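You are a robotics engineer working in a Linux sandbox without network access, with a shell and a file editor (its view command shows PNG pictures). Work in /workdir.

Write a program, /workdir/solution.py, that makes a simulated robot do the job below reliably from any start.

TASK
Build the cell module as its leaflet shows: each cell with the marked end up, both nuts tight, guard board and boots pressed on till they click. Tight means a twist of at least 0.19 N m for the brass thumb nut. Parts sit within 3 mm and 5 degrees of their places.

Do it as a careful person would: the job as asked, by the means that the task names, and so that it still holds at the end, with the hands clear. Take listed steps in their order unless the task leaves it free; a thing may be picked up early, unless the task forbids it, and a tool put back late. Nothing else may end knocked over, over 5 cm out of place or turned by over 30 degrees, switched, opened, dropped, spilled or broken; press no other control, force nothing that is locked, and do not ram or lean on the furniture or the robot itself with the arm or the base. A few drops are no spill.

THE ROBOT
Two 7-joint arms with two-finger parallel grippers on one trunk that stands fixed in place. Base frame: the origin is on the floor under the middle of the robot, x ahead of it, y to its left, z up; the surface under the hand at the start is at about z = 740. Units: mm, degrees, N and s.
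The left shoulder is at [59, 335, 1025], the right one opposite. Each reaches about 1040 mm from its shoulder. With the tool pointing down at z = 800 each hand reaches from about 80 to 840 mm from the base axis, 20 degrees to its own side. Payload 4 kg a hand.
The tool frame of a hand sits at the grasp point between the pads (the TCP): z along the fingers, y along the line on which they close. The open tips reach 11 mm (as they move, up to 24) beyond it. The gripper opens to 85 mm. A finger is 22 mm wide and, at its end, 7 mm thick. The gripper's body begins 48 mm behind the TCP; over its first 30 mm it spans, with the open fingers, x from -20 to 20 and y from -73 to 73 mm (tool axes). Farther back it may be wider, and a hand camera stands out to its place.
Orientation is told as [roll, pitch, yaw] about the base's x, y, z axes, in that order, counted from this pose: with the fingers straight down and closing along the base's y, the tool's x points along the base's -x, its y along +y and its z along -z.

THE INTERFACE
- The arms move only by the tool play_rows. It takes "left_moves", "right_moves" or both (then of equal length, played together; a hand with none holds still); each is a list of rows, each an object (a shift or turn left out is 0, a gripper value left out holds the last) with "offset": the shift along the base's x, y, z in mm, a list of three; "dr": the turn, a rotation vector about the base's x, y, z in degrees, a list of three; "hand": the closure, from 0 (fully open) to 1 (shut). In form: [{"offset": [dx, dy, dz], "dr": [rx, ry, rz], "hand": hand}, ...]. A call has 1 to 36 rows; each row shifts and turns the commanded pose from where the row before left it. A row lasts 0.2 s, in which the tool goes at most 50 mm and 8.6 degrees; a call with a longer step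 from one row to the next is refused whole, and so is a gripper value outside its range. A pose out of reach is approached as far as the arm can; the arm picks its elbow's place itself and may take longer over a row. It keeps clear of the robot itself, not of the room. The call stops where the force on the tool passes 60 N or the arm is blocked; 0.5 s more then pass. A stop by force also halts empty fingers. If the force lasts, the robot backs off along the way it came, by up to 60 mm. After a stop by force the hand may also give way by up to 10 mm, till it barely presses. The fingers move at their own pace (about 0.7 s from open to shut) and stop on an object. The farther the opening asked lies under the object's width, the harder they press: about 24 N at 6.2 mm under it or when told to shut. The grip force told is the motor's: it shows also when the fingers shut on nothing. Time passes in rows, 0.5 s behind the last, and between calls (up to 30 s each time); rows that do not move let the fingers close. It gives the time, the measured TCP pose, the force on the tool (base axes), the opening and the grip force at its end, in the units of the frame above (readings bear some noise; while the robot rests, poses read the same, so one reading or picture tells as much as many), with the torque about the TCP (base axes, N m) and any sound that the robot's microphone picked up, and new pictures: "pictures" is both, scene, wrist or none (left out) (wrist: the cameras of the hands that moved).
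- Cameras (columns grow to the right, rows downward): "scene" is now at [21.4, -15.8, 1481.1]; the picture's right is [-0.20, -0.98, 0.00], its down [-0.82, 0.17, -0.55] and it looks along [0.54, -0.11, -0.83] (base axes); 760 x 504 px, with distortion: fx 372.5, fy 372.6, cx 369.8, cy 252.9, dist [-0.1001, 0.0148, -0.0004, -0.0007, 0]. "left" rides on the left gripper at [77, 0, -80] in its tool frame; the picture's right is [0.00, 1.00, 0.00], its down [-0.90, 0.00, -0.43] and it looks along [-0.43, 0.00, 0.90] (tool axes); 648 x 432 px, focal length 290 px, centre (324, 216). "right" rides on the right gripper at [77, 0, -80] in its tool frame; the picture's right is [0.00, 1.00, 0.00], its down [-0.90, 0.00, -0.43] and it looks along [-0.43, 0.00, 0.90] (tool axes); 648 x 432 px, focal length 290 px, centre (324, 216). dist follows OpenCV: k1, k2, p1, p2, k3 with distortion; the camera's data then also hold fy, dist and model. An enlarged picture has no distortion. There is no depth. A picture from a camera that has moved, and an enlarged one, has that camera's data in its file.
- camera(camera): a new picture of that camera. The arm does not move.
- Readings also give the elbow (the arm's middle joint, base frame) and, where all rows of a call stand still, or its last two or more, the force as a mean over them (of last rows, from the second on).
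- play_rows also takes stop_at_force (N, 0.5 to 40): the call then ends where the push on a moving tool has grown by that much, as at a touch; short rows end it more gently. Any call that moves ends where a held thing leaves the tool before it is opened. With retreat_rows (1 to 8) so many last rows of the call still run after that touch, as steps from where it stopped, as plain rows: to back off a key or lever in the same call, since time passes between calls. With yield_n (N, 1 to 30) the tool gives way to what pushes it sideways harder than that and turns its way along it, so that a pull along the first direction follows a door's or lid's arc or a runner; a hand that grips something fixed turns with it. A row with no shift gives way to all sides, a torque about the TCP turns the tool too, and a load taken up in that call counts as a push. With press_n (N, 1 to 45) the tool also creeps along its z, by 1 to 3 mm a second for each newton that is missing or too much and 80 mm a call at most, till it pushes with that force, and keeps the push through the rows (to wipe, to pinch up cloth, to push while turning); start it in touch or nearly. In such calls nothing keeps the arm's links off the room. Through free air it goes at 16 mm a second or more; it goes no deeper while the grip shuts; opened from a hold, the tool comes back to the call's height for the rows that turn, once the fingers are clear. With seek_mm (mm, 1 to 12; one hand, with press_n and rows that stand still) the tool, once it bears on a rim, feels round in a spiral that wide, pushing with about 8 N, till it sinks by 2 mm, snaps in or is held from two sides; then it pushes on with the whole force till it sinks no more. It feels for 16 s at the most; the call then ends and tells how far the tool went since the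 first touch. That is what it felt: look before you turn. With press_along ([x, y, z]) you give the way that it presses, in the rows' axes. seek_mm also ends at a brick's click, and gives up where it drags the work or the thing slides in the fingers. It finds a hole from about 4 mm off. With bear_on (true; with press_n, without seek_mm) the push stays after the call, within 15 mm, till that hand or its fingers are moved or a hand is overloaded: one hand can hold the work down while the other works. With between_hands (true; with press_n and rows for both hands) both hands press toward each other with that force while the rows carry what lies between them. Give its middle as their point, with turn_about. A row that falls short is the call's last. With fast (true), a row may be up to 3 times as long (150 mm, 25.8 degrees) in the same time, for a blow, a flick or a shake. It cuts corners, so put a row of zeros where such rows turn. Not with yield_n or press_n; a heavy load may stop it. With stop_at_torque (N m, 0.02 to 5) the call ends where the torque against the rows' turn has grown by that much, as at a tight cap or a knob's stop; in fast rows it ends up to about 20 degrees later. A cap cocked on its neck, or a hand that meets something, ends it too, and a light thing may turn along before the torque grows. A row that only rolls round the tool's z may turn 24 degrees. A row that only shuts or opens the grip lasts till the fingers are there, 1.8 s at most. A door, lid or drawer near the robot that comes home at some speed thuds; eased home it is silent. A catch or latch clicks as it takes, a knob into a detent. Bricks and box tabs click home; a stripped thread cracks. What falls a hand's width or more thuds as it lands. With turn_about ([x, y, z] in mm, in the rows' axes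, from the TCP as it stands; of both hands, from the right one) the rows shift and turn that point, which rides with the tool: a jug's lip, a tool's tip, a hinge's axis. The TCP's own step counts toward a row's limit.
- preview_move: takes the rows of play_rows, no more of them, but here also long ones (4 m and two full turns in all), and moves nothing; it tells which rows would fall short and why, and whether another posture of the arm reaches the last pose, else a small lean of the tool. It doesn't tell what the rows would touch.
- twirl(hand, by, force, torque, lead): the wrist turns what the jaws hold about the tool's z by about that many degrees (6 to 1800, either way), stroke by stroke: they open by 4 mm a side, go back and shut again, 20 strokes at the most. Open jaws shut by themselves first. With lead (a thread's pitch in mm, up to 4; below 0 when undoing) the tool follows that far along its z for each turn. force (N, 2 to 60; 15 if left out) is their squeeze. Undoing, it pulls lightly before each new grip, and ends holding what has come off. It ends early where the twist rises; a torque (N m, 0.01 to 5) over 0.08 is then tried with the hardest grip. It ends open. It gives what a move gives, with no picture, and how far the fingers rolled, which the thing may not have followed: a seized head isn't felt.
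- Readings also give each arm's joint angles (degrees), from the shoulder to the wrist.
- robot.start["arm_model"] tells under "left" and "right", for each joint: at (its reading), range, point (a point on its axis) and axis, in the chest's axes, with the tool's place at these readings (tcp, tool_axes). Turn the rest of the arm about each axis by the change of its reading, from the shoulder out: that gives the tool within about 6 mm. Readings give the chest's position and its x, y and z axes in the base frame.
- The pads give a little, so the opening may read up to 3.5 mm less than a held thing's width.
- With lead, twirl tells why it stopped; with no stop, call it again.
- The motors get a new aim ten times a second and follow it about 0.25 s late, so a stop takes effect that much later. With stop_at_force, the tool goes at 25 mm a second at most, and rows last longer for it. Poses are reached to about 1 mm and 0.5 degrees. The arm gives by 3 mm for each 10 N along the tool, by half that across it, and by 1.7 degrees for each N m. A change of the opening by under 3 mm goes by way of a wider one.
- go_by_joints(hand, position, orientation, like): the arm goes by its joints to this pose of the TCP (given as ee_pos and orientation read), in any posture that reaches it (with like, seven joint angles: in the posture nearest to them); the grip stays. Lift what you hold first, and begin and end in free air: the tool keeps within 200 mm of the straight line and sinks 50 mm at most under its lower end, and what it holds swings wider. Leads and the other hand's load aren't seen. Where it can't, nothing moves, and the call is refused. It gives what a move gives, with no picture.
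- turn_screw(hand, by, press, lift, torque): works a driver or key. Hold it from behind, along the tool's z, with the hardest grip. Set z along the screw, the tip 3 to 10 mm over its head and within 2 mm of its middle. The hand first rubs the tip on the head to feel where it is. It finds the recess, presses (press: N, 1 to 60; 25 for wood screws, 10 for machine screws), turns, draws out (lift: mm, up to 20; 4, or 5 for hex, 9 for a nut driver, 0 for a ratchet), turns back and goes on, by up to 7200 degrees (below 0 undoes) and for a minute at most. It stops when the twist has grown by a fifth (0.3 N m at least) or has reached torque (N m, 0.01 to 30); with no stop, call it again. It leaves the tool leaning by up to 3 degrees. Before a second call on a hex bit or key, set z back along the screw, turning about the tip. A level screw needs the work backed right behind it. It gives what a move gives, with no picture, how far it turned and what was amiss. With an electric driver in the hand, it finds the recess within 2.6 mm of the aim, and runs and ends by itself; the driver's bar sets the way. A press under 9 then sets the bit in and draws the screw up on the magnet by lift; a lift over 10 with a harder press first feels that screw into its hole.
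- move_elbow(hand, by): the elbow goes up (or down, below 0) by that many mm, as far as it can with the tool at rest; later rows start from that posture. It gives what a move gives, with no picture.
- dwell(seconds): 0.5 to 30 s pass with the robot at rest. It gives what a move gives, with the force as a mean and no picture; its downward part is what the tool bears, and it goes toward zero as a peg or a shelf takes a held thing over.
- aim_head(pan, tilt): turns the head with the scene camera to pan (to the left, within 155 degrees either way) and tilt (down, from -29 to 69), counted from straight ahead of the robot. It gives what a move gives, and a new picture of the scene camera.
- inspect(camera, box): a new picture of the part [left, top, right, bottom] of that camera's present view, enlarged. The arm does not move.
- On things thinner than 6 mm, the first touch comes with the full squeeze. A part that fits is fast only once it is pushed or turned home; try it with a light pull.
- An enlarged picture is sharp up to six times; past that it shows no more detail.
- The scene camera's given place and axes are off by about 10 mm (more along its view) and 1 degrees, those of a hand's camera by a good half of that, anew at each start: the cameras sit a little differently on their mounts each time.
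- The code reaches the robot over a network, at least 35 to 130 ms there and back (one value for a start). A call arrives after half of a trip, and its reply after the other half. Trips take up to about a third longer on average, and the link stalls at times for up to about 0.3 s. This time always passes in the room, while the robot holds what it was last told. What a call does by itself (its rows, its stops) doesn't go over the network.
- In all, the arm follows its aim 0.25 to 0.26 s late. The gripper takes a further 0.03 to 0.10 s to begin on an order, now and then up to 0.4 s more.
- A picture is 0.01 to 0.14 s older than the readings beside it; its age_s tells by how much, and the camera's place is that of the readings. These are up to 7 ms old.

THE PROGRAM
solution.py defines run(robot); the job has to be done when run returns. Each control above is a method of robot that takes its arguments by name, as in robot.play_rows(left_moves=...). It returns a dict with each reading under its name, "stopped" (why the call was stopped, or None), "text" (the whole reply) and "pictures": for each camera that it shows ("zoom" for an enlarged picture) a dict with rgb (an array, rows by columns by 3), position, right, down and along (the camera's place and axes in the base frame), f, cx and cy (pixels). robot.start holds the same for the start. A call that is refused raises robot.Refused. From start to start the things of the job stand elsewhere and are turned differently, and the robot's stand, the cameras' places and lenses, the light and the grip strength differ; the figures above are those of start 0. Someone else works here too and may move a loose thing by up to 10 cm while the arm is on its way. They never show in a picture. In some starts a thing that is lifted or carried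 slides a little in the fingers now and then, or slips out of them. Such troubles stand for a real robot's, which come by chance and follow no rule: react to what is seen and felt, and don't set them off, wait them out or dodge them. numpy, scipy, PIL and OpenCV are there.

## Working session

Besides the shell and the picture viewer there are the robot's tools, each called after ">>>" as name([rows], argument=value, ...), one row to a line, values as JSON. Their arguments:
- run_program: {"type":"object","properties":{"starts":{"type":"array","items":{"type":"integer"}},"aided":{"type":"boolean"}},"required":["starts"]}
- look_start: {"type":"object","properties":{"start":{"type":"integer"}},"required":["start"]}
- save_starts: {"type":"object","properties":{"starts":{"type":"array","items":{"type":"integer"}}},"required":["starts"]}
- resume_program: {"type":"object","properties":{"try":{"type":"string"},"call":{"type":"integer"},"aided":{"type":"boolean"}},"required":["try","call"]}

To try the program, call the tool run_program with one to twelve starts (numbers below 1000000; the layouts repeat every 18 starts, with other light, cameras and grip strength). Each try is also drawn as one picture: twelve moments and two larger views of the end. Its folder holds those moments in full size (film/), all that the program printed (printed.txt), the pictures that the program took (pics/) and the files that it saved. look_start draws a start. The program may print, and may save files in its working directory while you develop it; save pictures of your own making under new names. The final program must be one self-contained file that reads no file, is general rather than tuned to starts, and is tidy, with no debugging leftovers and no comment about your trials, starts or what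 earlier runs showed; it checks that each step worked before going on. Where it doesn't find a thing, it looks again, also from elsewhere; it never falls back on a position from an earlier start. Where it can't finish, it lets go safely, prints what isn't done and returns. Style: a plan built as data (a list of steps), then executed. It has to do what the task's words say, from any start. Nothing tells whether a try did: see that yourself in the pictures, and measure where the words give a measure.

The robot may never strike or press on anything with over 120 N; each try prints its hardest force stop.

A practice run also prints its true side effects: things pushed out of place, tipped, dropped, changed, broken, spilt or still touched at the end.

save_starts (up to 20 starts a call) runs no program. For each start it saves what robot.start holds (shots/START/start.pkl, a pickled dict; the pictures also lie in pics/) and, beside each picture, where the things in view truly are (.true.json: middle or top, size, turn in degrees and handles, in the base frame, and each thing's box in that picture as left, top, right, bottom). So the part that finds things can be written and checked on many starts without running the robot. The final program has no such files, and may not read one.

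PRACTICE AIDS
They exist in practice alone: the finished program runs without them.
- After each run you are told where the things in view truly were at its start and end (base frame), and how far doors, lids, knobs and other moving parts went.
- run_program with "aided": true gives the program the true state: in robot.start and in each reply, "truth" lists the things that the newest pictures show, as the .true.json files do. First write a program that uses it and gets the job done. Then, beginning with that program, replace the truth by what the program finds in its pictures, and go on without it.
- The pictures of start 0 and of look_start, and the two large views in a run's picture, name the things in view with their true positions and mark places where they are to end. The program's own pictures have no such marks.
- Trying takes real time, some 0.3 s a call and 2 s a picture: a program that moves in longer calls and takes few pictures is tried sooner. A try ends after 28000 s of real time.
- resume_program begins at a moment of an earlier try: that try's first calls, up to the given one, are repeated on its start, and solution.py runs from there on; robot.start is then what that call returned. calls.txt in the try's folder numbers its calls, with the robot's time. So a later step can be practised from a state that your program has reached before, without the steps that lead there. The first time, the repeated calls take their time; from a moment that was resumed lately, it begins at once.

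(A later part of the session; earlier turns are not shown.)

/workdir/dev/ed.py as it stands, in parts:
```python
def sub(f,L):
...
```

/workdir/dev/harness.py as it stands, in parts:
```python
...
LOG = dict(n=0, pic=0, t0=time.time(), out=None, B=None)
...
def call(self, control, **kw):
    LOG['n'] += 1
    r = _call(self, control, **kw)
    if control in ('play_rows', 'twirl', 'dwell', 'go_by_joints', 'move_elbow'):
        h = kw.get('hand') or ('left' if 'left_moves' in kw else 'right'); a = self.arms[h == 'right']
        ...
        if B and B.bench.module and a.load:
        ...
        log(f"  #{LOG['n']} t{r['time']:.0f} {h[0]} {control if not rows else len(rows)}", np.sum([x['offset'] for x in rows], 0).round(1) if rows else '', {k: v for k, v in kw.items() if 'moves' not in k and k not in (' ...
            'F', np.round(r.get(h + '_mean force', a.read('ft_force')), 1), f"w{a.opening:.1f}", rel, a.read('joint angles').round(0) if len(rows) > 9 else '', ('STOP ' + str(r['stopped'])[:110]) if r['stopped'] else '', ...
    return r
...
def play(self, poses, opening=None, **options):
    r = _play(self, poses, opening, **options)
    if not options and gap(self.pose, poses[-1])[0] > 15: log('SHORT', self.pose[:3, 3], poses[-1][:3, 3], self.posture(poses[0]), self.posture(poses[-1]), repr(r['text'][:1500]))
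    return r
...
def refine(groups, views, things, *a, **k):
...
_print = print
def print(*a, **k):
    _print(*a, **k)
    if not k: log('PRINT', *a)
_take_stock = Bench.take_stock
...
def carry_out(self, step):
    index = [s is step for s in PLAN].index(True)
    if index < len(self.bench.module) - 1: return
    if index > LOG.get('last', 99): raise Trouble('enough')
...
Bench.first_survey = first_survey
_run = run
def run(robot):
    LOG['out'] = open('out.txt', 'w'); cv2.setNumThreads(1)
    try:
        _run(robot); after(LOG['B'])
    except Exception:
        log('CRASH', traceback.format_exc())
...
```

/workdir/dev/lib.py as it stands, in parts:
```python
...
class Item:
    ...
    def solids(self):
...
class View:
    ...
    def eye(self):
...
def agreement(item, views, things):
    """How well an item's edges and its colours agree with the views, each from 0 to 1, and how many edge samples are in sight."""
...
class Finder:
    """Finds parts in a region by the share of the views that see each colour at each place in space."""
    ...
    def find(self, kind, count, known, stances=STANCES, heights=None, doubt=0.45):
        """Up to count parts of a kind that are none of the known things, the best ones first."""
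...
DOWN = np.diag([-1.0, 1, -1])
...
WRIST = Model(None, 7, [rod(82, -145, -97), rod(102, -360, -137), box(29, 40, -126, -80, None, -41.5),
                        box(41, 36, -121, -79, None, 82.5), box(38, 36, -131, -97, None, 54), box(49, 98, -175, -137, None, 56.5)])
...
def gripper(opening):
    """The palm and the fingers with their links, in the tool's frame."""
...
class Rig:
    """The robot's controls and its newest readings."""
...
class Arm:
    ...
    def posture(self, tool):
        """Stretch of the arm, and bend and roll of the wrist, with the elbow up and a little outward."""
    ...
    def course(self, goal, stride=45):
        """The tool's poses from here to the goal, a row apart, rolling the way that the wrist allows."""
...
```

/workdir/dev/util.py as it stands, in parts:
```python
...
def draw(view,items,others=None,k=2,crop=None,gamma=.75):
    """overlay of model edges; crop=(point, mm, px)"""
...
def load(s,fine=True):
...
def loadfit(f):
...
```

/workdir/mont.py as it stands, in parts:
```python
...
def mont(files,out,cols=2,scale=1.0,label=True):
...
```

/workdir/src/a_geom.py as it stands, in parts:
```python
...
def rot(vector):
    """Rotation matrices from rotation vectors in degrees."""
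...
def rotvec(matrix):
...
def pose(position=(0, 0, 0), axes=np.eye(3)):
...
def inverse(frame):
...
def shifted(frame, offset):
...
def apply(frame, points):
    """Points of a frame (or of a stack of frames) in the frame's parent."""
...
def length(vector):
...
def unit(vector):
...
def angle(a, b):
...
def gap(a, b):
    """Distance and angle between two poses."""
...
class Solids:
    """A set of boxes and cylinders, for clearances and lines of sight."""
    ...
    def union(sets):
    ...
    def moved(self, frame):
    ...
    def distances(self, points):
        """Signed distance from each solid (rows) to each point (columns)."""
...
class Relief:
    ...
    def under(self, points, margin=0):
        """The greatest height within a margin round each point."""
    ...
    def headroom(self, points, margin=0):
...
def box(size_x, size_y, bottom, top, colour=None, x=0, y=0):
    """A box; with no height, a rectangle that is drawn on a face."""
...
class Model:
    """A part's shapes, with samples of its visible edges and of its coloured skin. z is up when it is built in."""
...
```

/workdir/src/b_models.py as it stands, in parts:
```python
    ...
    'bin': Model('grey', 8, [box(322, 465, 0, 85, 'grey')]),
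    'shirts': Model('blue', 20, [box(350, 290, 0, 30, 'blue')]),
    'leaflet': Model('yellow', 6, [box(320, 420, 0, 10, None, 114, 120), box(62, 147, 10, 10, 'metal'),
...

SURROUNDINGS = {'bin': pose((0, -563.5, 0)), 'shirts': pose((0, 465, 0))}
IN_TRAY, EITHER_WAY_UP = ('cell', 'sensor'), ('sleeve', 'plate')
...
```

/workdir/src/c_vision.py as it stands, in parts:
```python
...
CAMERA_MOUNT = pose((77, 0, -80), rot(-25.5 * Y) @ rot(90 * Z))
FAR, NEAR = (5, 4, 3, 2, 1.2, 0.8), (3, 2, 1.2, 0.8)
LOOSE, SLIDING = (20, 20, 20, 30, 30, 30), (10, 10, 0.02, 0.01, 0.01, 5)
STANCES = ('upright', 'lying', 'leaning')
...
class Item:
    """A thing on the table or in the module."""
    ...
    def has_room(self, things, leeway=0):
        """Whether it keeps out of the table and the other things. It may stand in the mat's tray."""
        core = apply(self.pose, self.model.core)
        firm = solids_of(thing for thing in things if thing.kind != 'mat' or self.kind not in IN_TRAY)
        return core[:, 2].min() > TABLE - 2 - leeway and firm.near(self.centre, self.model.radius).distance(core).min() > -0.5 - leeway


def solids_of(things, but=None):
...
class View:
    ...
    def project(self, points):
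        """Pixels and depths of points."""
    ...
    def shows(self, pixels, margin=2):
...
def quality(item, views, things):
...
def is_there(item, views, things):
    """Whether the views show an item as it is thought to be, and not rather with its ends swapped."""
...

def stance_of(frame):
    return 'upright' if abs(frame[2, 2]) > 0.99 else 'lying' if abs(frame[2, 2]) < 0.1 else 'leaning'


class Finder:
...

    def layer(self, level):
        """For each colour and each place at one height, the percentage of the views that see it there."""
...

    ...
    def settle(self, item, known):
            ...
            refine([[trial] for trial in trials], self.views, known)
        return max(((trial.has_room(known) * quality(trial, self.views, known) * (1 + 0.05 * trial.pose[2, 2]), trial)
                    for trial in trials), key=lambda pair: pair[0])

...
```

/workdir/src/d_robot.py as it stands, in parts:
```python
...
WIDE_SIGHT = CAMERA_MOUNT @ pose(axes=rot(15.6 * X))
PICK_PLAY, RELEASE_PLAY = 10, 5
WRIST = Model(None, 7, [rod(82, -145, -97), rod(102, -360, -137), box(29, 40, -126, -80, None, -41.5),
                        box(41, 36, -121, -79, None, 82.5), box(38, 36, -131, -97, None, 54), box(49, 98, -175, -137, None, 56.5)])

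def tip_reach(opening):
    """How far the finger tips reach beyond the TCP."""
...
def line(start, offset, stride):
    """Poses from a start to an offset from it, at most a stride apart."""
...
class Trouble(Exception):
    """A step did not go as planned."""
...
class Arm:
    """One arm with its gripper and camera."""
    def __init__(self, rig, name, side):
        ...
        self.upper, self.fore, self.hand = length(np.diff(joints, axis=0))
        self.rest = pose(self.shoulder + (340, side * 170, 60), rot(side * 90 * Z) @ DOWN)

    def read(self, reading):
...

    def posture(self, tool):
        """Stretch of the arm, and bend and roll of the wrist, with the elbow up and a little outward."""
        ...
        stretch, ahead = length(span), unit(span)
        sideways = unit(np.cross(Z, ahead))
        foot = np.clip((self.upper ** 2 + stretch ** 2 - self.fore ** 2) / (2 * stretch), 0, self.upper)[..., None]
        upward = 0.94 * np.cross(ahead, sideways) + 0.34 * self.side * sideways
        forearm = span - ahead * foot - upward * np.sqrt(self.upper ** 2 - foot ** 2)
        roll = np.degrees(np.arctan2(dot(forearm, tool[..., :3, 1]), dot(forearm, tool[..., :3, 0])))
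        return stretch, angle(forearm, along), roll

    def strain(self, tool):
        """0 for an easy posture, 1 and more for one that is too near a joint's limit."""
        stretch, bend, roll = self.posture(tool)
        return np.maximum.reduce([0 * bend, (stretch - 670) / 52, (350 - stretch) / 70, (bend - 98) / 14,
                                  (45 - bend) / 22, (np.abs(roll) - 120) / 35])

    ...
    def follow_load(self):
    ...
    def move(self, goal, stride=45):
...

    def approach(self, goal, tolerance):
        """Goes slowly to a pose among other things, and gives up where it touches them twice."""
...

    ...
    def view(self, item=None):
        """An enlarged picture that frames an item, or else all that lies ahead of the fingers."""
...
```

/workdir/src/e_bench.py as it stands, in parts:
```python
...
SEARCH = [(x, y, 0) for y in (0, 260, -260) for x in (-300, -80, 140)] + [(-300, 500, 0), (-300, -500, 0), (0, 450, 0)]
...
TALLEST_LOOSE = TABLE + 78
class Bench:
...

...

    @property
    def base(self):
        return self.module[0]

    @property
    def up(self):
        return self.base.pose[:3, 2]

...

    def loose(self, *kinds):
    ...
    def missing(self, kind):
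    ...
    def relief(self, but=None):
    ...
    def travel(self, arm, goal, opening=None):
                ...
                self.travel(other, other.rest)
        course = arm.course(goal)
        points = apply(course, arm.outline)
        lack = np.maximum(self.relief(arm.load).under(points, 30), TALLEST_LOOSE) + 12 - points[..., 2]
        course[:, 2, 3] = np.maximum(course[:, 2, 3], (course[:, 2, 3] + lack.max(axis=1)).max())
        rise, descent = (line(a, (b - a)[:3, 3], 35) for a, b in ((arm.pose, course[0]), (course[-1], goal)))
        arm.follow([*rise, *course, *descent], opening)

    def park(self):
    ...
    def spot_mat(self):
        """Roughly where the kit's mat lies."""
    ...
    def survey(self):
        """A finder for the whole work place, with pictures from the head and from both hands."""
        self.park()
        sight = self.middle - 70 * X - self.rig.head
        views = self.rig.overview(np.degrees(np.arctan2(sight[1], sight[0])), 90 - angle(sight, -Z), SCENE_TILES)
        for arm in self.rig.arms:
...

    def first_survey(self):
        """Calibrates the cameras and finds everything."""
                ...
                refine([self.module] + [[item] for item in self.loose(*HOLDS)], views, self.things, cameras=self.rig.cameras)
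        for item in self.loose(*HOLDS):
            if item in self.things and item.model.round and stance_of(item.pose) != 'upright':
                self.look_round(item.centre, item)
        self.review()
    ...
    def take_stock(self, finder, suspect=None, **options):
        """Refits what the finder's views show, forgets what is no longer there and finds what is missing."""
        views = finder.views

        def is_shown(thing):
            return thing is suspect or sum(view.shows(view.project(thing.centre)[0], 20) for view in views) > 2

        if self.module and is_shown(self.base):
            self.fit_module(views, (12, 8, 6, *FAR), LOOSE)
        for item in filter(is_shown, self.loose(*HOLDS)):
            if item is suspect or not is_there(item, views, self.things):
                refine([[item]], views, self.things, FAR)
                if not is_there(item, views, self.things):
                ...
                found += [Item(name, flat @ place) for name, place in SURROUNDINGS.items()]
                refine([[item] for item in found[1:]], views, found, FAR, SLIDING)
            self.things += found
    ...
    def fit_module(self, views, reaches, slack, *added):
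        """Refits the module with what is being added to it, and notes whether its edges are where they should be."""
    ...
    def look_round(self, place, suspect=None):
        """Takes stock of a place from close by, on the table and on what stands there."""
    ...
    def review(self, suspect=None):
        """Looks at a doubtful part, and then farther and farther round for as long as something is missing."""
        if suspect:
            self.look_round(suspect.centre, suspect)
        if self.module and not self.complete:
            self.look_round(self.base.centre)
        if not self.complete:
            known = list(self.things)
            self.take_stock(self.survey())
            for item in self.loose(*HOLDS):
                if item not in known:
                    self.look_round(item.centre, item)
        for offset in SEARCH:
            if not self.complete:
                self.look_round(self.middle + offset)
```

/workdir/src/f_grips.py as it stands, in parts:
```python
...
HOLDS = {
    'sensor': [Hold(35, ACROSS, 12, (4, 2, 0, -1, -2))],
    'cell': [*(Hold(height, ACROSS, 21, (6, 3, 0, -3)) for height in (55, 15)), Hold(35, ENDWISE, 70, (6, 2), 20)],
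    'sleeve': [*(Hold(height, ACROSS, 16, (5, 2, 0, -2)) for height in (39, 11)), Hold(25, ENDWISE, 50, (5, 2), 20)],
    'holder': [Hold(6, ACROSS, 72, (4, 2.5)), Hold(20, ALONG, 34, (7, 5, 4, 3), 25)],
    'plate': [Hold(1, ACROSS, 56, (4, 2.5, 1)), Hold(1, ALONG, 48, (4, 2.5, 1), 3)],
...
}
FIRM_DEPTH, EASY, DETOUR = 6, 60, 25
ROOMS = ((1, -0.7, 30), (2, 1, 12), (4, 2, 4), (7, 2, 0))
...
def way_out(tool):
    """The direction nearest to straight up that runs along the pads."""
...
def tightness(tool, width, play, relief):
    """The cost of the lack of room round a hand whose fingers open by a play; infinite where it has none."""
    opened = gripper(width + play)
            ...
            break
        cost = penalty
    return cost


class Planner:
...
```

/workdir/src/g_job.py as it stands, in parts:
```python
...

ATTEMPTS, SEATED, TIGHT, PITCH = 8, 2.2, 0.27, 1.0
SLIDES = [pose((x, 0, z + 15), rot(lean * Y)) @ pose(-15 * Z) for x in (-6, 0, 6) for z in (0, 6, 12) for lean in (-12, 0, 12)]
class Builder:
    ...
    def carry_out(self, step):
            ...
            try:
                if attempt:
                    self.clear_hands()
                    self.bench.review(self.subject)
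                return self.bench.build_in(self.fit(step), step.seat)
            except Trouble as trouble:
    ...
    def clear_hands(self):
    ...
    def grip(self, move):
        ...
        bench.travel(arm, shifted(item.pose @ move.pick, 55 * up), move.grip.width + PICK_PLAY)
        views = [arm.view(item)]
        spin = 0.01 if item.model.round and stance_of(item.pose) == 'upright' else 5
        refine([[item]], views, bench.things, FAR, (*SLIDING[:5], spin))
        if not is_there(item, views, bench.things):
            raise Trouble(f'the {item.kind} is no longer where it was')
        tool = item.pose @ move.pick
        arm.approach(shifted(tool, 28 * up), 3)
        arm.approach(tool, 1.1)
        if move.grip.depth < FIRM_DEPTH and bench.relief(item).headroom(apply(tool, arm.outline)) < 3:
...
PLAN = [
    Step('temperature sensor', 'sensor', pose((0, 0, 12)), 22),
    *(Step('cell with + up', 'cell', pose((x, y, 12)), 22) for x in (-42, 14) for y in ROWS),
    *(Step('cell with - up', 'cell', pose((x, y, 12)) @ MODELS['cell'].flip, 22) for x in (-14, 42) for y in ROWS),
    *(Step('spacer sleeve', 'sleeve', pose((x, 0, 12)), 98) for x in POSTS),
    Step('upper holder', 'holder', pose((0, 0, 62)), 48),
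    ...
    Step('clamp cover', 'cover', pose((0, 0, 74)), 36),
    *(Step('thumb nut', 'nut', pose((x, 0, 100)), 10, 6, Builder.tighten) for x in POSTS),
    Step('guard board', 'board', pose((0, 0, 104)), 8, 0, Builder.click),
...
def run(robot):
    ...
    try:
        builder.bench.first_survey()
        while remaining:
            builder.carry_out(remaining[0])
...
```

View /tmp/a.png

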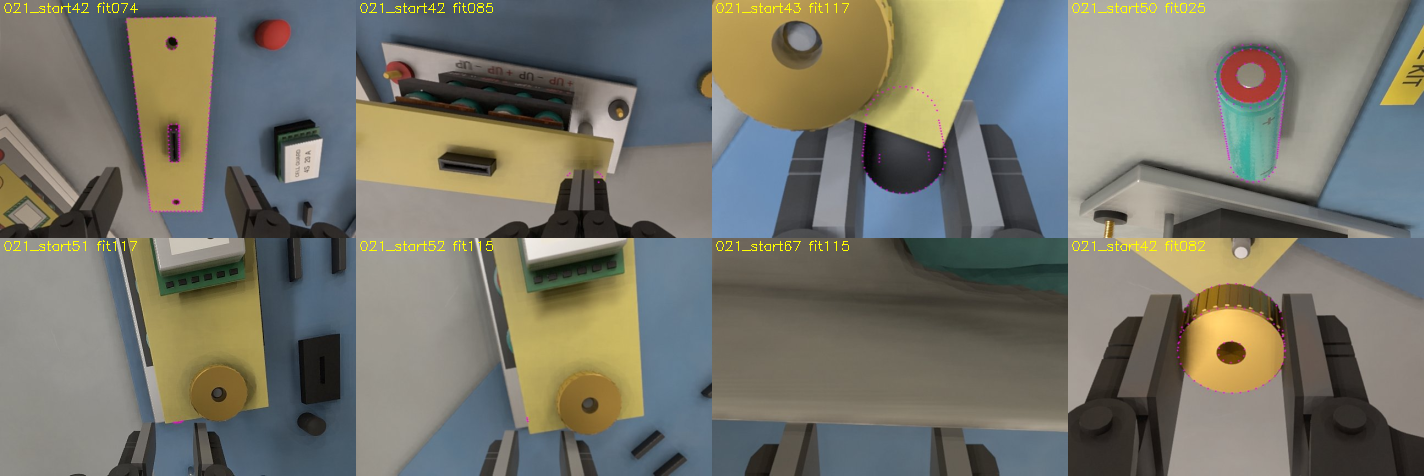

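```bash
cd /workdir && for f in runs/02[01]*/out.txt; do awk -v f=${f:14:2} '/^STEP 1[56]/{n=0} /press_n: 6/{p=$0} /twirl/&&n++==0{sub(/.* F /,"",p); s=$0; sub(/.* F /,"",s); print f,p,"|",s}' $f; done | cut -c1-150 | sed 's/fingers rolled//'; W=170 ./lg 021_start50 4 5 | grep -v "module edges\|w8[45]\.[0-9] \(\[.*\)\?$" | sed -n '2,3p;10,18p;23,34p'
```

```text
36 [-1. -0.8 5.5] w23.3 L[-71.2 -0.1 103.1][-0.2 -0.2 -0.2]  | [0. -0.2 -0.5] w35.5 {: 540.0, strokes: 4}
36 [-1.4 -0.3 5.2] w23.2 L[72.3 0.4 102.8][-0. 0.1 0.]  | [0.1 -0.2 -0.3] w35.3 {: 540.0, strokes: 4}
39 [-3. -0.4 5.8] w24.7 L[-73.1 -0.3 103.8][0.3 0.2 0.2]  | [0. 0.1 -0.3] w37.3 {: 540.0, strokes: 5}
39 [-1.1 0.2 5.1] w23.4 L[71.6 -0.3 103.1][-0. -0.3 -0.2]  | [-0. -0.3 0.1] w36.4 {: 540.0, strokes: 5}
40 [1.2 -1.8 5.] w23.1 L[-70.6 -0.4 103.9][-0.3 0.3 -0.3]  | [-0.1 -0. -0.] w35.5 {: 540.0, strokes: 4}
40 [0.9 -1.2 5.] w24.6 L[73.8 -0.4 103.3][-0.4 -0.2 -0.2]  | [-0.1 0.2 0.1] w37.6 {: 540.0, strokes: 4}
41 [-0.4 -0.3 5.] w23.1 L[-71.9 0.1 103.9][0.2 -0. 0.1]  | [0. -0.1 0.1] w35.6 {: 540.0, strokes: 5}
41 [-2.7 -1.6 5.4] w23.3 L[73. -0.4 104.][0.1 0. -0.1]  | [-0. -0.2 0.] w35.7 {: 540.0, strokes: 4}
44 [-2.7 -0.9 5.6] w23.0 L[-73. -0.2 103.9][-0.1 -0.2 -0.]  | [0.1 -0.2 0.] w35.6 {: 540.0, strokes: 4}
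44 [-1.8 -0.7 5.2] w23.3 L[71.5 -0.5 104.][-0.1 -0.2 -0.3]  | [-0.1 -0.1 0.] w35.1 {: 540.0, strokes: 5}
47 [-2.5 -1.3 4.] w23.4 L[-72.1 -0.9 104.5][0.1 0.2 0.3]  | [-0.1 -0.1 -0.2] w35.5 {: 540.0, strokes: 5}
47 [-1.4 -2.3 5.8] w23.2 L[72.2 0.1 104.3][-0.2 0. 0.1]  | [-0.1 -0. -0.] w35.5 {: 540.0, strokes: 4}
49 [-2.6 -1.5 5.8] w23.2 L[-70.9 -0.5 104.3][-0.2 0.2 -0.2]  | [-0. 0.1 0.] w35.2 {: 540.0, strokes: 5}
49 [-2. 2. 6.3] w24.7 L[73.1 0. 104.][-0.1 -0. -0.2]  | [-0.3 -0. -0.1] w37.1 {: 540.0, strokes: 4}
37 [-2.9 -1.1 6.] w23.9 L[-71.8 0.3 103.9][0.2 -0.1 0.4]  | [-0.1 0. 0.] w36.3 {: 540.0, strokes: 4}
37 [-3.1 2.5 4.3] w23.1 L[72.4 0.3 103.6][-0. -0.3 0.2]  | [0.1 -0.2 -0.2] w35.0 {: 540.0, strokes: 4}
42 [-0.8 -1. 6.1] w24.7 L[-72. -1.2 107.2][0.1 -0.1 0.3]  | [-0. -0.3 -0.1] w0.1 STOP the grip shut on nothing {: 210.0, strokes: 2}
42 [-0.5 -0.3 5.7] w23.3 L[71. -1.2 106.4][-0. 0.2 0.2]  | [-0. -0.2 -0.1] w35.3 {: 540.0, strokes: 5}
43 [0.6 -1.4 5.5] w24.9 L[-72.7 0.3 104.][0.1 -0.3 0.1]  | [-0.1 0.2 0.] w37.6 {: 540.0, strokes: 4}
43 [-3.3 2.1 5.9] w23.0 L[72.4 0.6 104.7][-0.5 -0.2 0.1]  | [-0.1 -0.1 -0.6] w35.0 {: 540.0, strokes: 4}
45 [-3.2 -1.2 5.] w23.2 L[-70.3 0.2 103.7][-0.2 -0.1 -0.1]  | [-0.1 -0.2 -0.1] w35.7 {: 540.0, strokes: 5}
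45 [0.6 -1.2 5.3] w23.2 L[71.1 -0.1 104.][0.3 -0.1 0.2]  | [0. 0.3 -0.1] w35.6 {: 540.0, strokes: 4}
46 [3.5 -1. 5.1] w25.0 L[-74.5 0.2 103.3][0.4 0.1 0.1]  | [0. 0.1 -0.3] w37.5 {: 540.0, strokes: 4}
46 [-0.6 -3.3 5.5] w25.0 L[71.7 0. 104.5][0.2 -0.1 0.1]  | [0. -0.1 0.] w37.3 {: 540.0, strokes: 4}
50 [0.1 1.1 5.6] w24.4 L[-70.4 0.2 107.5][-0. 0.1 0.2]  | [-0.3 -0.2 -0.4] w37.0 {: 540.0, strokes: 4}
50 [-1.4 1.2 5.7] w24.4 L[71.3 0.5 104.][-0.2 -0. 0.]  | [0.1 0. 0.1] w37.2 {: 540.0, strokes: 4}
51 [-2.6 -1.4 6.1] w24.5 L[-72. 0.2 106.6][-0.2 -0.1 -0.2]  | [-0. -0.2 0.] w37.7 {: 540.0, strokes: 5}
51 [-3.9 -1.2 5.5] w23.2 L[72.3 -0.3 106.4][0. 0.1 0.1]  | [-0.2 0.2 0.] w35.0 {: 540.0, strokes: 5}
52 [-0.8 -1. 6.1] w22.9 L[-71.2 0.4 104.6][-0. -0. -0.1]  | [0.1 0.2 -0.1] w35.2 {: 540.0, strokes: 4}
52 [-0.9 -0.9 5.2] w23.4 L[71.8 -0.1 102.9][0.1 -0.2 -0.1]  | [0. -0.1 0.] w35.2 {: 540.0, strokes: 5}
67 [-2.3 0.3 5.6] w23.0 L[-71.3 -0.2 103.5][0.2 0.1 0.2]  | [0.3 -0. -0.1] w35.4 {: 540.0, strokes: 5}
67 [-1. 0.1 5.7] w24.7 L[71.7 1.5 107.6][0. -0.3 0.]  | [-0.2 0.2 -0.1] w37.1 {: 540.0, strokes: 4}
71 [0.7 -0.8 5.3] w23.1 L[-72.1 0.7 104.8][-0.2 -0.1 0.2]  | [0. -0.2 -0.2] w35.1 {: 540.0, strokes: 4}
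71 [-0.9 -2.6 6.3] w23.1 L[73.5 0.6 103.9][-0.6 -0.1 -0.1]  | [-0.2 0. 0.1] w34.9 {: 540.0, strokes: 4}
MOVE cell[414. 338. 751.]92 68l w21 d7.0 6/6 to [416. 188. 750.]
  #156 t398 l 14 [20.3 302.3 -61.9] F [0.4 0. -0.3] w30.6 [16. 31. 18. 114. -8. 40. 10.] 
  #163 t411 l 20 [-20.2 -135.8 9.6] F [0.1 0. -1.4] w20.9 L[-85.9 104.2 43.5][-37.6 52.4 -142.4] [22. 33. -3. 116. 12. 35. 55.] 
  fit24 measure_load cell at [415.4 223.9 783.7] moved [-0.03 1.4 -1.25] [1.33 0.01 -0.31] agree [0.71 0.9 116.]
  #165 t413 l 4 [0.9 -1. -16.7] {stop_at_force: 6} F [-0.4 0.4 -0.7] w20.9 L[-85.8 105.8 24.9][-37.4 52.6 -142.6] 
  #166 t416 l 11 [0. 0. 0.] {press_n: 5} F [-0.1 0.1 0.7] w20.9 L[-86. 105.3 8.1][-37.4 52.6 -142.6] [21. 37. -3. 117. 13. 28. 55.] 
  #167 t416 l 1 [-0. 0. 0.1] F [-1. 0. 4.4] w20.9 
  #168 t418 l 3 [0. 0. 0.] F [-0. -0.1 0.2] w25.5 
  #169 t420 l 6 [0. 0. 60.] F [-0.1 -0. 0.6] w25.5 
MOVE cell[416. 222. 750.]90 32l w21 d6.0 48/42 to [445. 60. 756.]
  #170 t430 l 36 [-0.6 61.9 -6.] F [0.2 -0.2 -0.1] w30.8 [-17. 44. 11. 118. -58. 63. -15.] 
PRINT cell with + up: the left hand has met something
  #175 t443 l 36 [-19.3 244.2 301.8] F [-0.2 -0.3 0.3] w30.8 [-31. 10. -5. 89. 1. 82. 116.] 
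  fit26 take_stock cell at [418.8 222.4 750.] moved [0.19 -1.19 -0.46] [-0.74 6.1 0.27] agree [0.63 0.95 572.]
STOCK 186 5 gone [] new [] missing [] 
MOVE cell[419. 222. 750.]91 45l w21 d4.5 31/59 to [445. 60. 756.]
  #187 t478 l 13 [37.3 60.2 -152.] F [0.3 0.2 -0.6] w31.6 [-48. 52. -57. 113. 17. 41. 77.] 
  fit27 grip cell at [418.8 221.5 750.] moved [-0.01 -0.97 -0.] [-0. -0. -0.03] agree [0.64 0.99 82.]
  #189 t480 l 6 [-3. -1.6 -28.1] {stop_at_force: 6} F [0.3 0.2 0.1] w31.6 
  #190 t482 l 6 [-2.1 0.8 -27.3] {stop_at_force: 6} F [0. 0.2 -0.7] w31.6 
  #191 t483 l 4 [0. 0. 0.] {press_n: 3} F [-0.3 0.1 1.4] w31.6 
  #192 t485 l 3 [0. 0. 0.] F [1.6 0.3 3.9] w20.9 
  #193 t486 l 5 [0. 0. 25.] F [0.2 0. -0.4] w20.9 L[-84.7 103.8 32.1][-37.6 52.4 -142.3] 
```

```bash
cd /workdir && cat > /tmp/f.py <<'E'
import sys; sys.path[:0]=['/workdir/dev']
from util import *
V,T,G,b=loadfit('/workdir/runs/021_start50/fit025.pkl')
g=gripper(31); tool=V[0].blockers.frames[0]@inverse(g.solids.frames[0]); print(tool)
base=[t for t in T if t.kind=='base'][0]
for dz in (37,43,55):
    t=shifted(tool,-dz*Z); H=Solids.union([g.solids,WRIST.solids]).moved(t)
    for it in T:
        P=apply(it.pose,np.vstack([it.model.hull,it.model.skin])); D=H.distances(P); i,j=np.unravel_index(D.argmin(),D.shape)
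        if D.min()<22: print(dz,it.kind,D.min().round(1),'solid',i,'tool',apply(inverse(t),P[j]),'base',apply(inverse(base.pose),P[j]))
E
python /tmp/f.py; ls runs/021_start50/film | head -20
```

```text
[[  0.     1.    -0.   418.2 ]
 [  0.67  -0.    -0.74 260.9 ]
 [ -0.74   0.    -0.67 821.2 ]
 [  0.     0.     0.     1.  ]]
37 shirts 13.5 solid 15 tool [ 99.72  31.52 -89.48] base [-184.65  289.07   30.79]
37 cell 7.7 solid 1 tool [13.33  8.45 25.3 ] base [-116.55  161.28   16.58]
43 mat 20.1 solid 3 tool [17.35 41.7  29.17] base [-90.36 181.26   4.15]
43 shirts 13.5 solid 15 tool [ 95.26  31.53 -93.49] base [-184.65  289.07   30.79]
43 cell 5.3 solid 1 tool [12.87 10.91 24.89] base [-114.76  162.75   11.13]
55 mat 13.1 solid 3 tool [ 8.43 41.72 21.15] base [-90.36 181.26   4.15]
55 shirts 13.3 solid 15 tool [ 100.2    31.32 -116.91] base [-197.39  305.4    31.11]
55 cell 4.5 solid 1 tool [ 9.21 10.96 11.36] base [-119.35  168.82   11.02]
00_0s.png
01_35s.png
02_75s.png
03_139s.png
04_217s.png
05_306s.png
06_443s.png
07_610s.png
08_838s.png
09_1064s.png
10_1296s.png
11_1504s.png
```

```bash
cd /workdir && cat > /tmp/f.py <<'E'
import sys; sys.path[:0]=['/workdir/dev']
from util import *
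V,T,G,b=loadfit('/workdir/runs/021_start48/stock1266.pkl')
F=Finder(V,np.append(b['corner']+160,0),160)
it=F.find('cell',1,T,**b['options'])[0]; print(it.centre,agreement(it,V,T),[agreement(it,[v],T).samples for v in V], b['corner']+160)
mont([draw(v,[it]+[t for t in T if t.kind=='bin'],T,k=1) for v in V],'/tmp/a.png',3,.7)
E
python /tmp/f.py
```

```text
[ 772.04 -455.36  863.07] Agreement(edges=np.float64(0.37532686680839644), colours=np.float64(0.9921259842519685), samples=48) [0, 0, 0, 48, 0] [ 806.25 -292.5 ]
```

View /tmp/a.png

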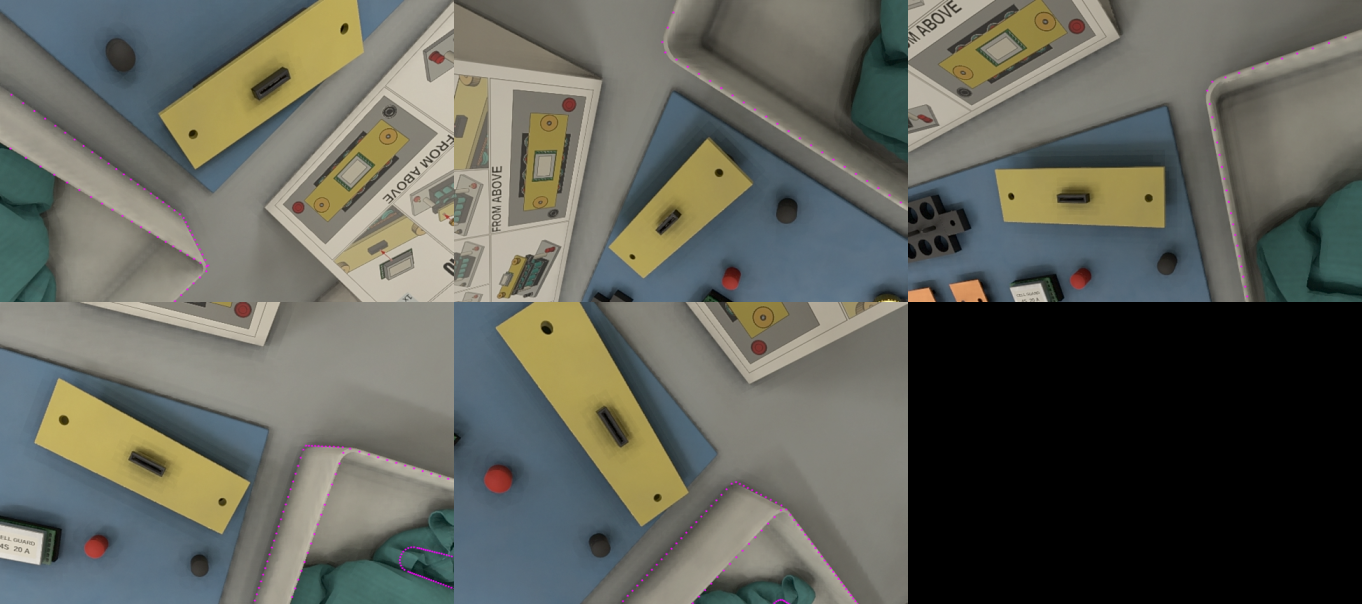

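```bash
cd /workdir && cat > /tmp/f.py <<'E'
import sys; sys.path[:0]=['/workdir/dev']
from util import *
import re
class R: start=pickle.load(open('/workdir/shots/15/start.pkl','rb'))
rig=Rig(R)
def fk(arm,q):
    m=R.start['arm_model'][arm.name]; M=np.eye(4); P=[]
    for p,a,d in zip(m['point'],m['axis'],np.array(q)-m['at']):
        P.append(apply(M,p)); M=M@pose(p,rot(d*unit(np.array(a))))@pose(-np.array(p))
    c=R.start['chest position']
    return np.array(P)+c, pose(c)@M@pose(m['tcp'],np.array(m['tool_axes']).T)
rows=[]
for f in sorted(glob.glob('/workdir/runs/021*/out.txt')):
    for l in open(f):
        m=re.search(r'#(\d+) t\d+ (\w) .*\[((?:-?\d+\. ?){7})\]',l)
        if m:
            q=list(map(float,m[3].split())); arm=rig.arms[m[2]=='r']; P,t=fk(arm,q)
            if q[1]<0 or q[5]<0: continue
            ah=unit(P[5]-P[1]); sw=unit(np.cross(Z,ah)); up=np.cross(ah,sw); e=P[3]-P[1]
            s,b,r=arm.posture(t)
            rows.append((np.degrees(np.arctan2(arm.side*e@sw,e@up)),q[5]-b,-arm.side*q[6]-r,t[2,3]))
rows=np.array(rows); print(np.percentile(rows,[0,1,10,50,90,99,100],axis=0).round())
print(np.percentile(rows[rows[:,3]<900],[0,1,10,50,90,99,100],axis=0).round())
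arm=rig.arms[0]
a=fk(arm,[17,64,-22,55,-18,58,102])[1]; b=fk(arm,[72,42,-14,137,-70,-58,-175])[1]
rig.readings['left_ee_pos']=a[:3,3]; rig.readings['left_orientation']=Rotation.from_matrix(a[:3,:3]@DOWN).as_euler('xyz',degrees=True); rig.readings['left_joint angles']=[17,64,-22,55,-18,58,102]
c=arm.course(b); c[:,2,3]=905; print(np.array(arm.posture(c))[:,::3].round(),arm.posture(b),b)
E
python /tmp/f.py
```

```text
[[ -52.  -26.  -62.  767.]
 [ -40.   -9.  -38.  807.]
 [ -16.   -5.  -23.  850.]
 [   4.   -1.   -5.  975.]
 [  29.    5.   19. 1084.]
 [  55.   18.   36. 1089.]
 [  77.   40.   53. 1093.]]
[[-51. -26. -54. 767.]
 [-40. -12. -41. 770.]
 [-20.  -4. -29. 822.]
 [  4.  -2.  -5. 868.]
 [ 27.   3.  20. 881.]
 [ 42.  13.  39. 892.]
 [ 56.  20.  48. 900.]]
[[ 666.  627.  589.  551.  515.  480.  447.  416.  387.  362.  340.  323.  310.  303.]
 [  66.   55.   45.   36.   28.   21.   16.   16.   22.   29.   38.   46.   55.   62.]
 [ -96.  -75.  -53.  -28.   -0.   35.   81.  136. -178. -143. -113.  -86.  -60.  -35.]] (np.float64(290.6510538055171), np.float64(67.70969906281047), np.float64(-9.869049068737588)) [[ -0.62   0.26   0.74 324.57]
 [  0.15   0.96  -0.21 -18.7 ]
 [ -0.77  -0.02  -0.64 830.82]
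 [  0.     0.     0.     1.  ]]
```

```bash
cd /workdir && cat > /tmp/e.py <<'E'
import sys; sys.path[:0]=['/workdir/dev']
from ed import sub
sub('/workdir/src/b_models.py',[("Model('blue', 20, [box(350, 290, 0, 30, 'blue')])","Model('blue', 12, [box(330, 274, 0, 34, 'blue')])"),("'shirts': pose((0, 465, 0))","'shirts': pose((-49, 470, 0))")])
sub('/workdir/src/c_vision.py',[("""It may stand in the mat's tray.\"\"\"
        core = apply(self.pose, self.model.core)
        firm = solids_of(thing for thing in things if thing.kind != 'mat' or self.kind not in IN_TRAY)
""","""It may stand in the mat's tray, and cloth gives way.\"\"\"
        core, hollow = apply(self.pose, self.model.core), ('shirts', 'mat' if self.kind in IN_TRAY else None)
        firm = solids_of(thing for thing in things if thing.kind not in hollow)
"""),
("""    def layer(self, level):""","""    def shows(self, item):
        return sum(view.shows(view.project(item.centre)[0], 10) for view in self.views) > 2

    def layer(self, level):"""),
("trial.has_room(known) * quality(","(self.shows(trial) and trial.has_room(known)) * quality("),
("""        return max((((self.shows(trial) and trial.has_room(known)) * quality(trial, self.views, known) * (1 + 0.05 * trial.pose[2, 2]), trial)
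                    for trial in trials), key=lambda pair: pair[0])
""","""        merits = [quality(trial, self.views, known) * (1 + 0.05 * trial.pose[2, 2]) * trial.has_room(known) for trial in trials]
        return max(merits) * self.shows(item), trials[np.argmax(merits)]
""")])
sub('/workdir/src/d_robot.py',[("(340, side * 170, 60)","(390, side * 170, 40)"),
("PICK_PLAY, RELEASE_PLAY = 10, 5\n","PICK_PLAY, RELEASE_PLAY = 10, 5\nREST_JOINTS = [-30, 20, -10, 80, 0, 80, 110]\n"),
("""        \"\"\"Stretch of the arm, and bend and roll of the wrist, with the elbow up and a little outward.\"\"\"""","""        \"\"\"With the elbow up: the stretch of the arm, the bend and the roll of the wrist, and the slope of the upper arm.\"\"\""""),
("""        sideways = unit(np.cross(Z, ahead))
        foot = np.clip((self.upper ** 2 + stretch ** 2 - self.fore ** 2) / (2 * stretch), 0, self.upper)[..., None]
        upward = 0.94 * np.cross(ahead, sideways) + 0.34 * self.side * sideways
        forearm = span - ahead * foot - upward * np.sqrt(self.upper ** 2 - foot ** 2)
""","""        foot = np.clip((self.upper ** 2 + stretch ** 2 - self.fore ** 2) / (2 * stretch), 0, self.upper)[..., None]
        elbow = ahead * foot + np.cross(ahead, unit(np.cross(Z, ahead))) * np.sqrt(self.upper ** 2 - foot ** 2)
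        forearm = span - elbow
"""),
("return stretch, angle(forearm, along), roll\n","return stretch, angle(forearm, along), roll, 90 - angle(ahead, Z) + angle(ahead, elbow)\n"),
("stretch, bend, roll = self.posture(tool)","stretch, bend, roll, slope = self.posture(tool)"),
("(np.abs(roll) - 120) / 35])","(np.abs(roll) - 120) / 35, (slope - 70) / 14])"),
("""    def posture(self""","""    @property
    def is_wound_up(self):
        \"\"\"Whether the shoulder or the wrist has flipped over, from where a joint would soon run into its end.\"\"\"
        return self.read('joint angles')[[1, 5]].min() < -8

    def posture(self"""),
("""    def approach(self""","""    def unwind(self):
        \"\"\"Goes high up and, by the joints, to the resting pose.\"\"\"
        self.play(line(self.pose, max((self.rest - self.pose)[2, 3], 0) * Z, 35))
        orientation = Rotation.from_matrix(self.rest[:3, :3] @ DOWN).as_euler('xyz', degrees=True)
        self.rig.call('go_by_joints', hand=self.name, position=self.rest[:3, 3].tolist(), orientation=orientation.tolist(), like=REST_JOINTS)
        self.follow_load()

    def approach(self""")])
sub('/workdir/src/e_bench.py',[("""        course = arm.course(goal)
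        points = apply(course, arm.outline)
        lack = np.maximum(self.relief(arm.load).under(points, 30), TALLEST_LOOSE) + 12 - points[..., 2]
        course[:, 2, 3] = np.maximum(course[:, 2, 3], (course[:, 2, 3] + lack.max(axis=1)).max())
        rise, descent = (line(a, (b - a)[:3, 3], 35) for a, b in ((arm.pose, course[0]), (course[-1], goal)))
        arm.follow([*rise, *course, *descent], opening)
""","""        if arm.is_wound_up:
            arm.unwind()
        course = self.overhead(arm, goal)
        if arm.strain(course).max() > 1.5:
            halfway = pose((arm.pose + goal)[:3, 3] / 2, DOWN)
            arm.follow(self.overhead(arm, halfway @ pose(axes=rot(arm.posture(halfway)[2] * Z))))
            course = self.overhead(arm, goal)
        arm.follow(course, opening)
        if gap(arm.pose, goal)[0] > 4:
            arm.move(goal, 30)

    def overhead(self, arm, goal):
        \"\"\"The tool's poses straight up and then over everything to above a goal.\"\"\"
        course = arm.course(goal)
        points = apply(course, arm.outline)
        lack = np.maximum(self.relief(arm.load).under(points, 30), TALLEST_LOOSE) + 12 - points[..., 2]
        course[:, 2, 3] = np.maximum(course[:, 2, 3], (course[:, 2, 3] + lack.max(axis=1)).max())
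        return np.vstack([line(arm.pose, (course[0] - arm.pose)[:3, 3], 35), course])
"""),
("""        views = finder.views

        def is_shown(thing):
            return thing is suspect or sum(view.shows(view.project(thing.centre)[0], 20) for view in views) > 2

        if self.module and is_shown(self.base):
""","""        views = finder.views
        if self.module and finder.shows(self.base):
"""),
("""        for item in filter(is_shown, self.loose(*HOLDS)):
            if item is suspect or not is_there(item, views, self.things):
""","""        for item in self.loose(*HOLDS):
            if item is suspect or finder.shows(item) and is_missed(item, views, self.things):
"""),
("refine([[item] for item in found[1:]], views, found, FAR, SLIDING)","refine([[item] for item in found[1:]], views, found, WIDE, SLIDING)"),
("self.fit_module(views, (12, 8, 6, *FAR), LOOSE)","self.fit_module(views, WIDE, LOOSE)"),
("""        if suspect:
            self.look_round(suspect.centre, suspect)
        if self.module and not self.complete:
            self.look_round(self.base.centre)
        if not self.complete:
            known = list(self.things)
            self.take_stock(self.survey())
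            for item in self.loose(*HOLDS):
                if item not in known:
                    self.look_round(item.centre, item)
        for offset in SEARCH:
            if not self.complete:
                self.look_round(self.middle + offset)
""","""        places = [thing.centre for thing in (suspect, *self.module[:1]) if thing] + [None, *(self.middle + SEARCH)]
        while places and (suspect or not self.complete):
            place, known = places.pop(0), list(self.things)
            if place is None:
                self.take_stock(self.survey())
            else:
                self.look_round(place, suspect)
            suspect = None
            for item in self.loose(*HOLDS):
                if item not in known and item in self.things and (place is None or length((item.centre - place)[:2]) > 90):
                    self.look_round(item.centre, item)
"""),
("and then farther and farther round for as long as something is missing.\"\"\"","farther and farther round for as long as something is missing, and at each find.\"\"\"")])
sub('/workdir/src/c_vision.py',[("FAR, NEAR = (5, 4, 3, 2, 1.2, 0.8), (3, 2, 1.2, 0.8)\n","NEAR = (3, 2, 1.2, 0.8)\nFAR, WIDE = (5, 4, *NEAR), (12, 8, 6, 5, 4, *NEAR)\n"),
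("""def stance_of(""","""def is_missed(item, views, things):
    \"\"\"Whether the views should show an item and do not.\"\"\"
    return agreement(item, views, things).samples > 25 and not is_there(item, views, things)


def stance_of(""")])
sub('/workdir/src/f_grips.py',[("""        cost = penalty
    return cost
""","""        cost = penalty
    tip, eye = apply(tool, tip_reach(width) * Z), (tool @ CAMERA_MOUNT)[:3, 3] + HOVER * way_out(tool)
    return cost + BLIND * (relief.headroom(np.linspace(tip, eye, 40)[10:]) < 0)
"""),("FIRM_DEPTH, EASY, DETOUR = 6, 60, 25","FIRM_DEPTH, HOVER = 6, 55\nEASY, DETOUR, BLIND = 60, 25, 25"),
("The cost of the lack of room round a hand whose fingers open by a play; infinite where it has none.","The cost of the lack of room and of sight for a hand whose fingers open by a play; infinite where it has no room.")])
sub('/workdir/src/g_job.py',[("55 * up","HOVER * up"),
("""        if not is_there(item, views, bench.things):
            raise Trouble(f'the {item.kind} is no longer""","""        if is_missed(item, views, bench.things):
            raise Trouble(f'the {item.kind} is no longer"""),
("""        views = [arm.view(item)]
        trials = [Item(item.kind, tool @ slide @ arm.in_hand) for slide in SLIDES]
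        refine([[item]], views, [], FAR, (1, 1, 1, 0.5, 1, 0.5), tool[:3, :3])
        refine([[trial] for trial in trials], views, [], FAR, (4, 0.5, 4, 0.5, 8, 0.5), tool[:3, :3])
        item.pose = max([item, *trials], key=lambda trial: agreement(trial, views, []).edges + 0.07 * (trial is item)).pose
        arm.in_hand = inverse(tool) @ item.pose
        return is_there(item, views, [])
""","""        views, others = [arm.view(item)], [thing for thing in self.bench.things if thing is not item]
        trials = [Item(item.kind, tool @ slide @ arm.in_hand) for slide in SLIDES]
        refine([[item]], views, others, FAR, (1, 1, 1, 0.5, 1, 0.5), tool[:3, :3])
        refine([[trial] for trial in trials], views, others, FAR, (4, 0.5, 4, 0.5, 8, 0.5), tool[:3, :3])
        item.pose = max([item, *trials], key=lambda trial: agreement(trial, views, others).edges + 0.07 * (trial is item)).pose
        arm.in_hand = inverse(tool) @ item.pose
        return not is_missed(item, views, others)
"""),
("pose((x, 0, 100)), 10, 6,","pose((x, 0, 100)), 10, 3.6,"),
("""                if attempt:
                    self.clear_hands()
                    self.bench.review(self.subject)
""","""                if not self.bench.module:
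                    self.bench.first_survey()
                elif attempt:
                    self.clear_hands()
                    self.bench.review(self.subject)
"""),
("        builder.bench.first_survey()\n",""),
("tip_reach(0)","tip_reach(0)") if 0 else ("ATTEMPTS, SEATED","ATTEMPTS, SEATED")])
sub('/workdir/src/e_bench.py',[("""        self.park()
        self.middle = self.spot_mat()
""","""        self.park()
        self.middle, self.things = self.spot_mat(), []
""")])
sub('/workdir/dev/harness.py',[("""    index = [s is step for s in PLAN].index(True)
""","""    index = [s is step for s in PLAN].index(True); LOG['step'] = index
    if not self.bench.module: self.bench.first_survey()
"""),
("_run = run\n","""_follow = Arm.follow
def follow(self, poses, opening=None):
    rng, done = LOG.get('rng'), LOG.setdefault('dropped', set())
    if rng and self.load and len(poses) > 6 and sys._getframe(1).f_code.co_name == 'travel' and LOG['step'] not in done:
        done.add(LOG['step'])
        if rng.random() < LOG['chance'].get(self.load.kind, LOG['chance']['*']):
            k = int(rng.integers(1, len(poses) - 1)); poses = [*poses, poses[-1], poses[-1]][:k + 4]
            rows = [{'offset': (b - a)[:3, 3].tolist(), 'dr': rotvec(b[:3, :3] @ a[:3, :3].T).tolist()} for a, b in zip(poses, poses[1:])]
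            rows[k - 1]['hand'] = 1 - min(self.width + 6, 85) / 85
            if len(rows) > 36: self.rig.call('play_rows', **{self.name + '_moves': rows[:-36]})
            self.rig.call('play_rows', **{self.name + '_moves': rows[-36:]}); self.follow_load()
            lost, self.load = self.load, None
            raise Trouble(f'INJECTED drop {lost.kind} {apply(inverse(LOG["B"].bench.base.pose), lost.centre).round()}')
    _follow(self, poses, opening)
Arm.follow = follow
_run = run
"""),
("    try:\n        _run(robot)","    if 'chance' in LOG and robot.start['time'] < 1: LOG['rng'] = np.random.default_rng(int(1000 * robot.start['left_ee_pos'][0] + 10 * robot.start['right_ee_pos'][2]))\n    try:\n        _run(robot)"),
("""    _print(*a, **k)
    if not k: log""","""    if k or 'Stopped' in a[0] or 'built' in a[0]: _print(*[x if k else x[:90] for x in a], **k)
    if not k: log"""),
("if len(rows) > 9 else ''","if len(rows) > 9 or control == 'go_by_joints' else ''"),
("self.posture(poses[0]), self.posture(poses[-1]), repr(r['text'][:1500])","np.array(self.posture(poses[0])), np.array(self.posture(poses[-1])), [l for l in r['text'].split('\\n') if 'reach' in l]")])
E
python /tmp/e.py; ./build.sh; cd dev; (ulimit -v 2500000; timeout 550 python det.py 18 21 22 24 25 29 30 31 32 35;  timeout 550 python plan.py 18 21 22 24 25 & timeout 550 python plan.py 29 30 31 32 35; wait)
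```

```text
18 12+17s mat54 lea61 bas56 cov53 hol76 cel51 pla70 boa52 sen71 nut47 red71 bla64 sle65
21 12+21s mat53 lea60 bas55 cov53 hol69 cel42 pla67 boa47 sen63 nut44 red59 bla54 sle63
22 12+14s mat56 lea100 MISSING bas63 cov64 hol78 cel60 pla76 boa59 sen63 nut51 red71 bla62 sle71
24 12+12s mat55 lea65 bas66 cov59 hol80 cel55 pla77 boa57 sen60 nut52 red71 bla67 sle72
25 12+13s mat56 lea100 MISSING bas66 cov51 hol77 cel53 pla73 boa54 sen73 nut49 red71 bla62 sle79
29 12+21s mat56 lea64 bas70 cov57 hol80 cel54 pla75 boa57 sen60 nut57 red72 bla67 sle73
30 12+14s mat52 lea100 MISSING bas65 cov65 hol77 cel51 pla73 boa59 sen71 nut54 red72 bla66 sle65
31 12+35s mat57 lea100 MISSING bas62 cov58 hol83 cel63 pla78 boa54 sen65 nut48 red56 bla68 sle46 ERR99
32 13+21s mat58 lea100 MISSING bas66 cov69 hol82 cel55 pla78 boa65 sen65 nut57 red75 bla74 sle77
35 12+13s mat52 lea62 bas65 cov53 hol78 cel53 pla75 boa61 sen58 nut55 red69 bla69 sle69
18 29s sleeve:41r(w16 d5.0 5/44) holder:73l(w72 d9.0 18/16)
29 35s sensor:46l(w12 d5.5 23/48) sleeve:74l(w16 d5.0 36/54) holder:71l(w34 d9.5 18/18)>u>5r(w72 d9.5 0/0) plate:43l(w56 d3.5 1/0) cover:38r(w30 d7.0 12/12) nut:55r(w25 d5.0 3/6)>u>13r(w25 d10.5 0/0)
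21 26s cell:51l(w21 d5.0 37/53) sleeve:86r(w16 d3.0 31/58) holder:37r(w72 d8.5 6/4)
30 28s cell:38r(w21 d5.0 38/54) holder:74l(w34 d9.0 24/24)>u>6r(w72 d9.5 0/2) black boot:59r(w18 d10.5 6/6)>u>29l(w18 d9.0 18/20)
22 25s sensor:77l(w12 d4.5 41/47) holder:73r(w34 d9.5 18/18)>u>8r(w72 d9.5 0/2) cover:36r(w30 d8.0 7/6) black boot:46r(w18 d5.5 39/38)
31 26s sleeve:40r(w16 d7.5 36/62) holder:41l(w72 d8.5 6/4) nut:62r(w25 d4.5 2/30)>u>9l(w25 d10.5 0/2) red boot:106r(w18 d4.0 20/12)>l>55l(w18 d4.5 42/50)
24 19s holder:56r(w72 d9.0 12/12)
25 22s holder:72l(w72 d9.0 18/17)
32 60s cell:85l(w21 d4.5 13/16)>l>41l(w21 d4.5 31/59) nut:88r(w25 d4.0 7/42)>u>8l(w25 d10.5 0/2)
35 20s holder:84l(w34 d8.5 30/30)>u>6l(w72 d9.5 0/2) plate:38l(w56 d5.5 6/4) plate:45r(w56 d4.5 12/10) cover:57r(w30 d6.5 19/19)
```

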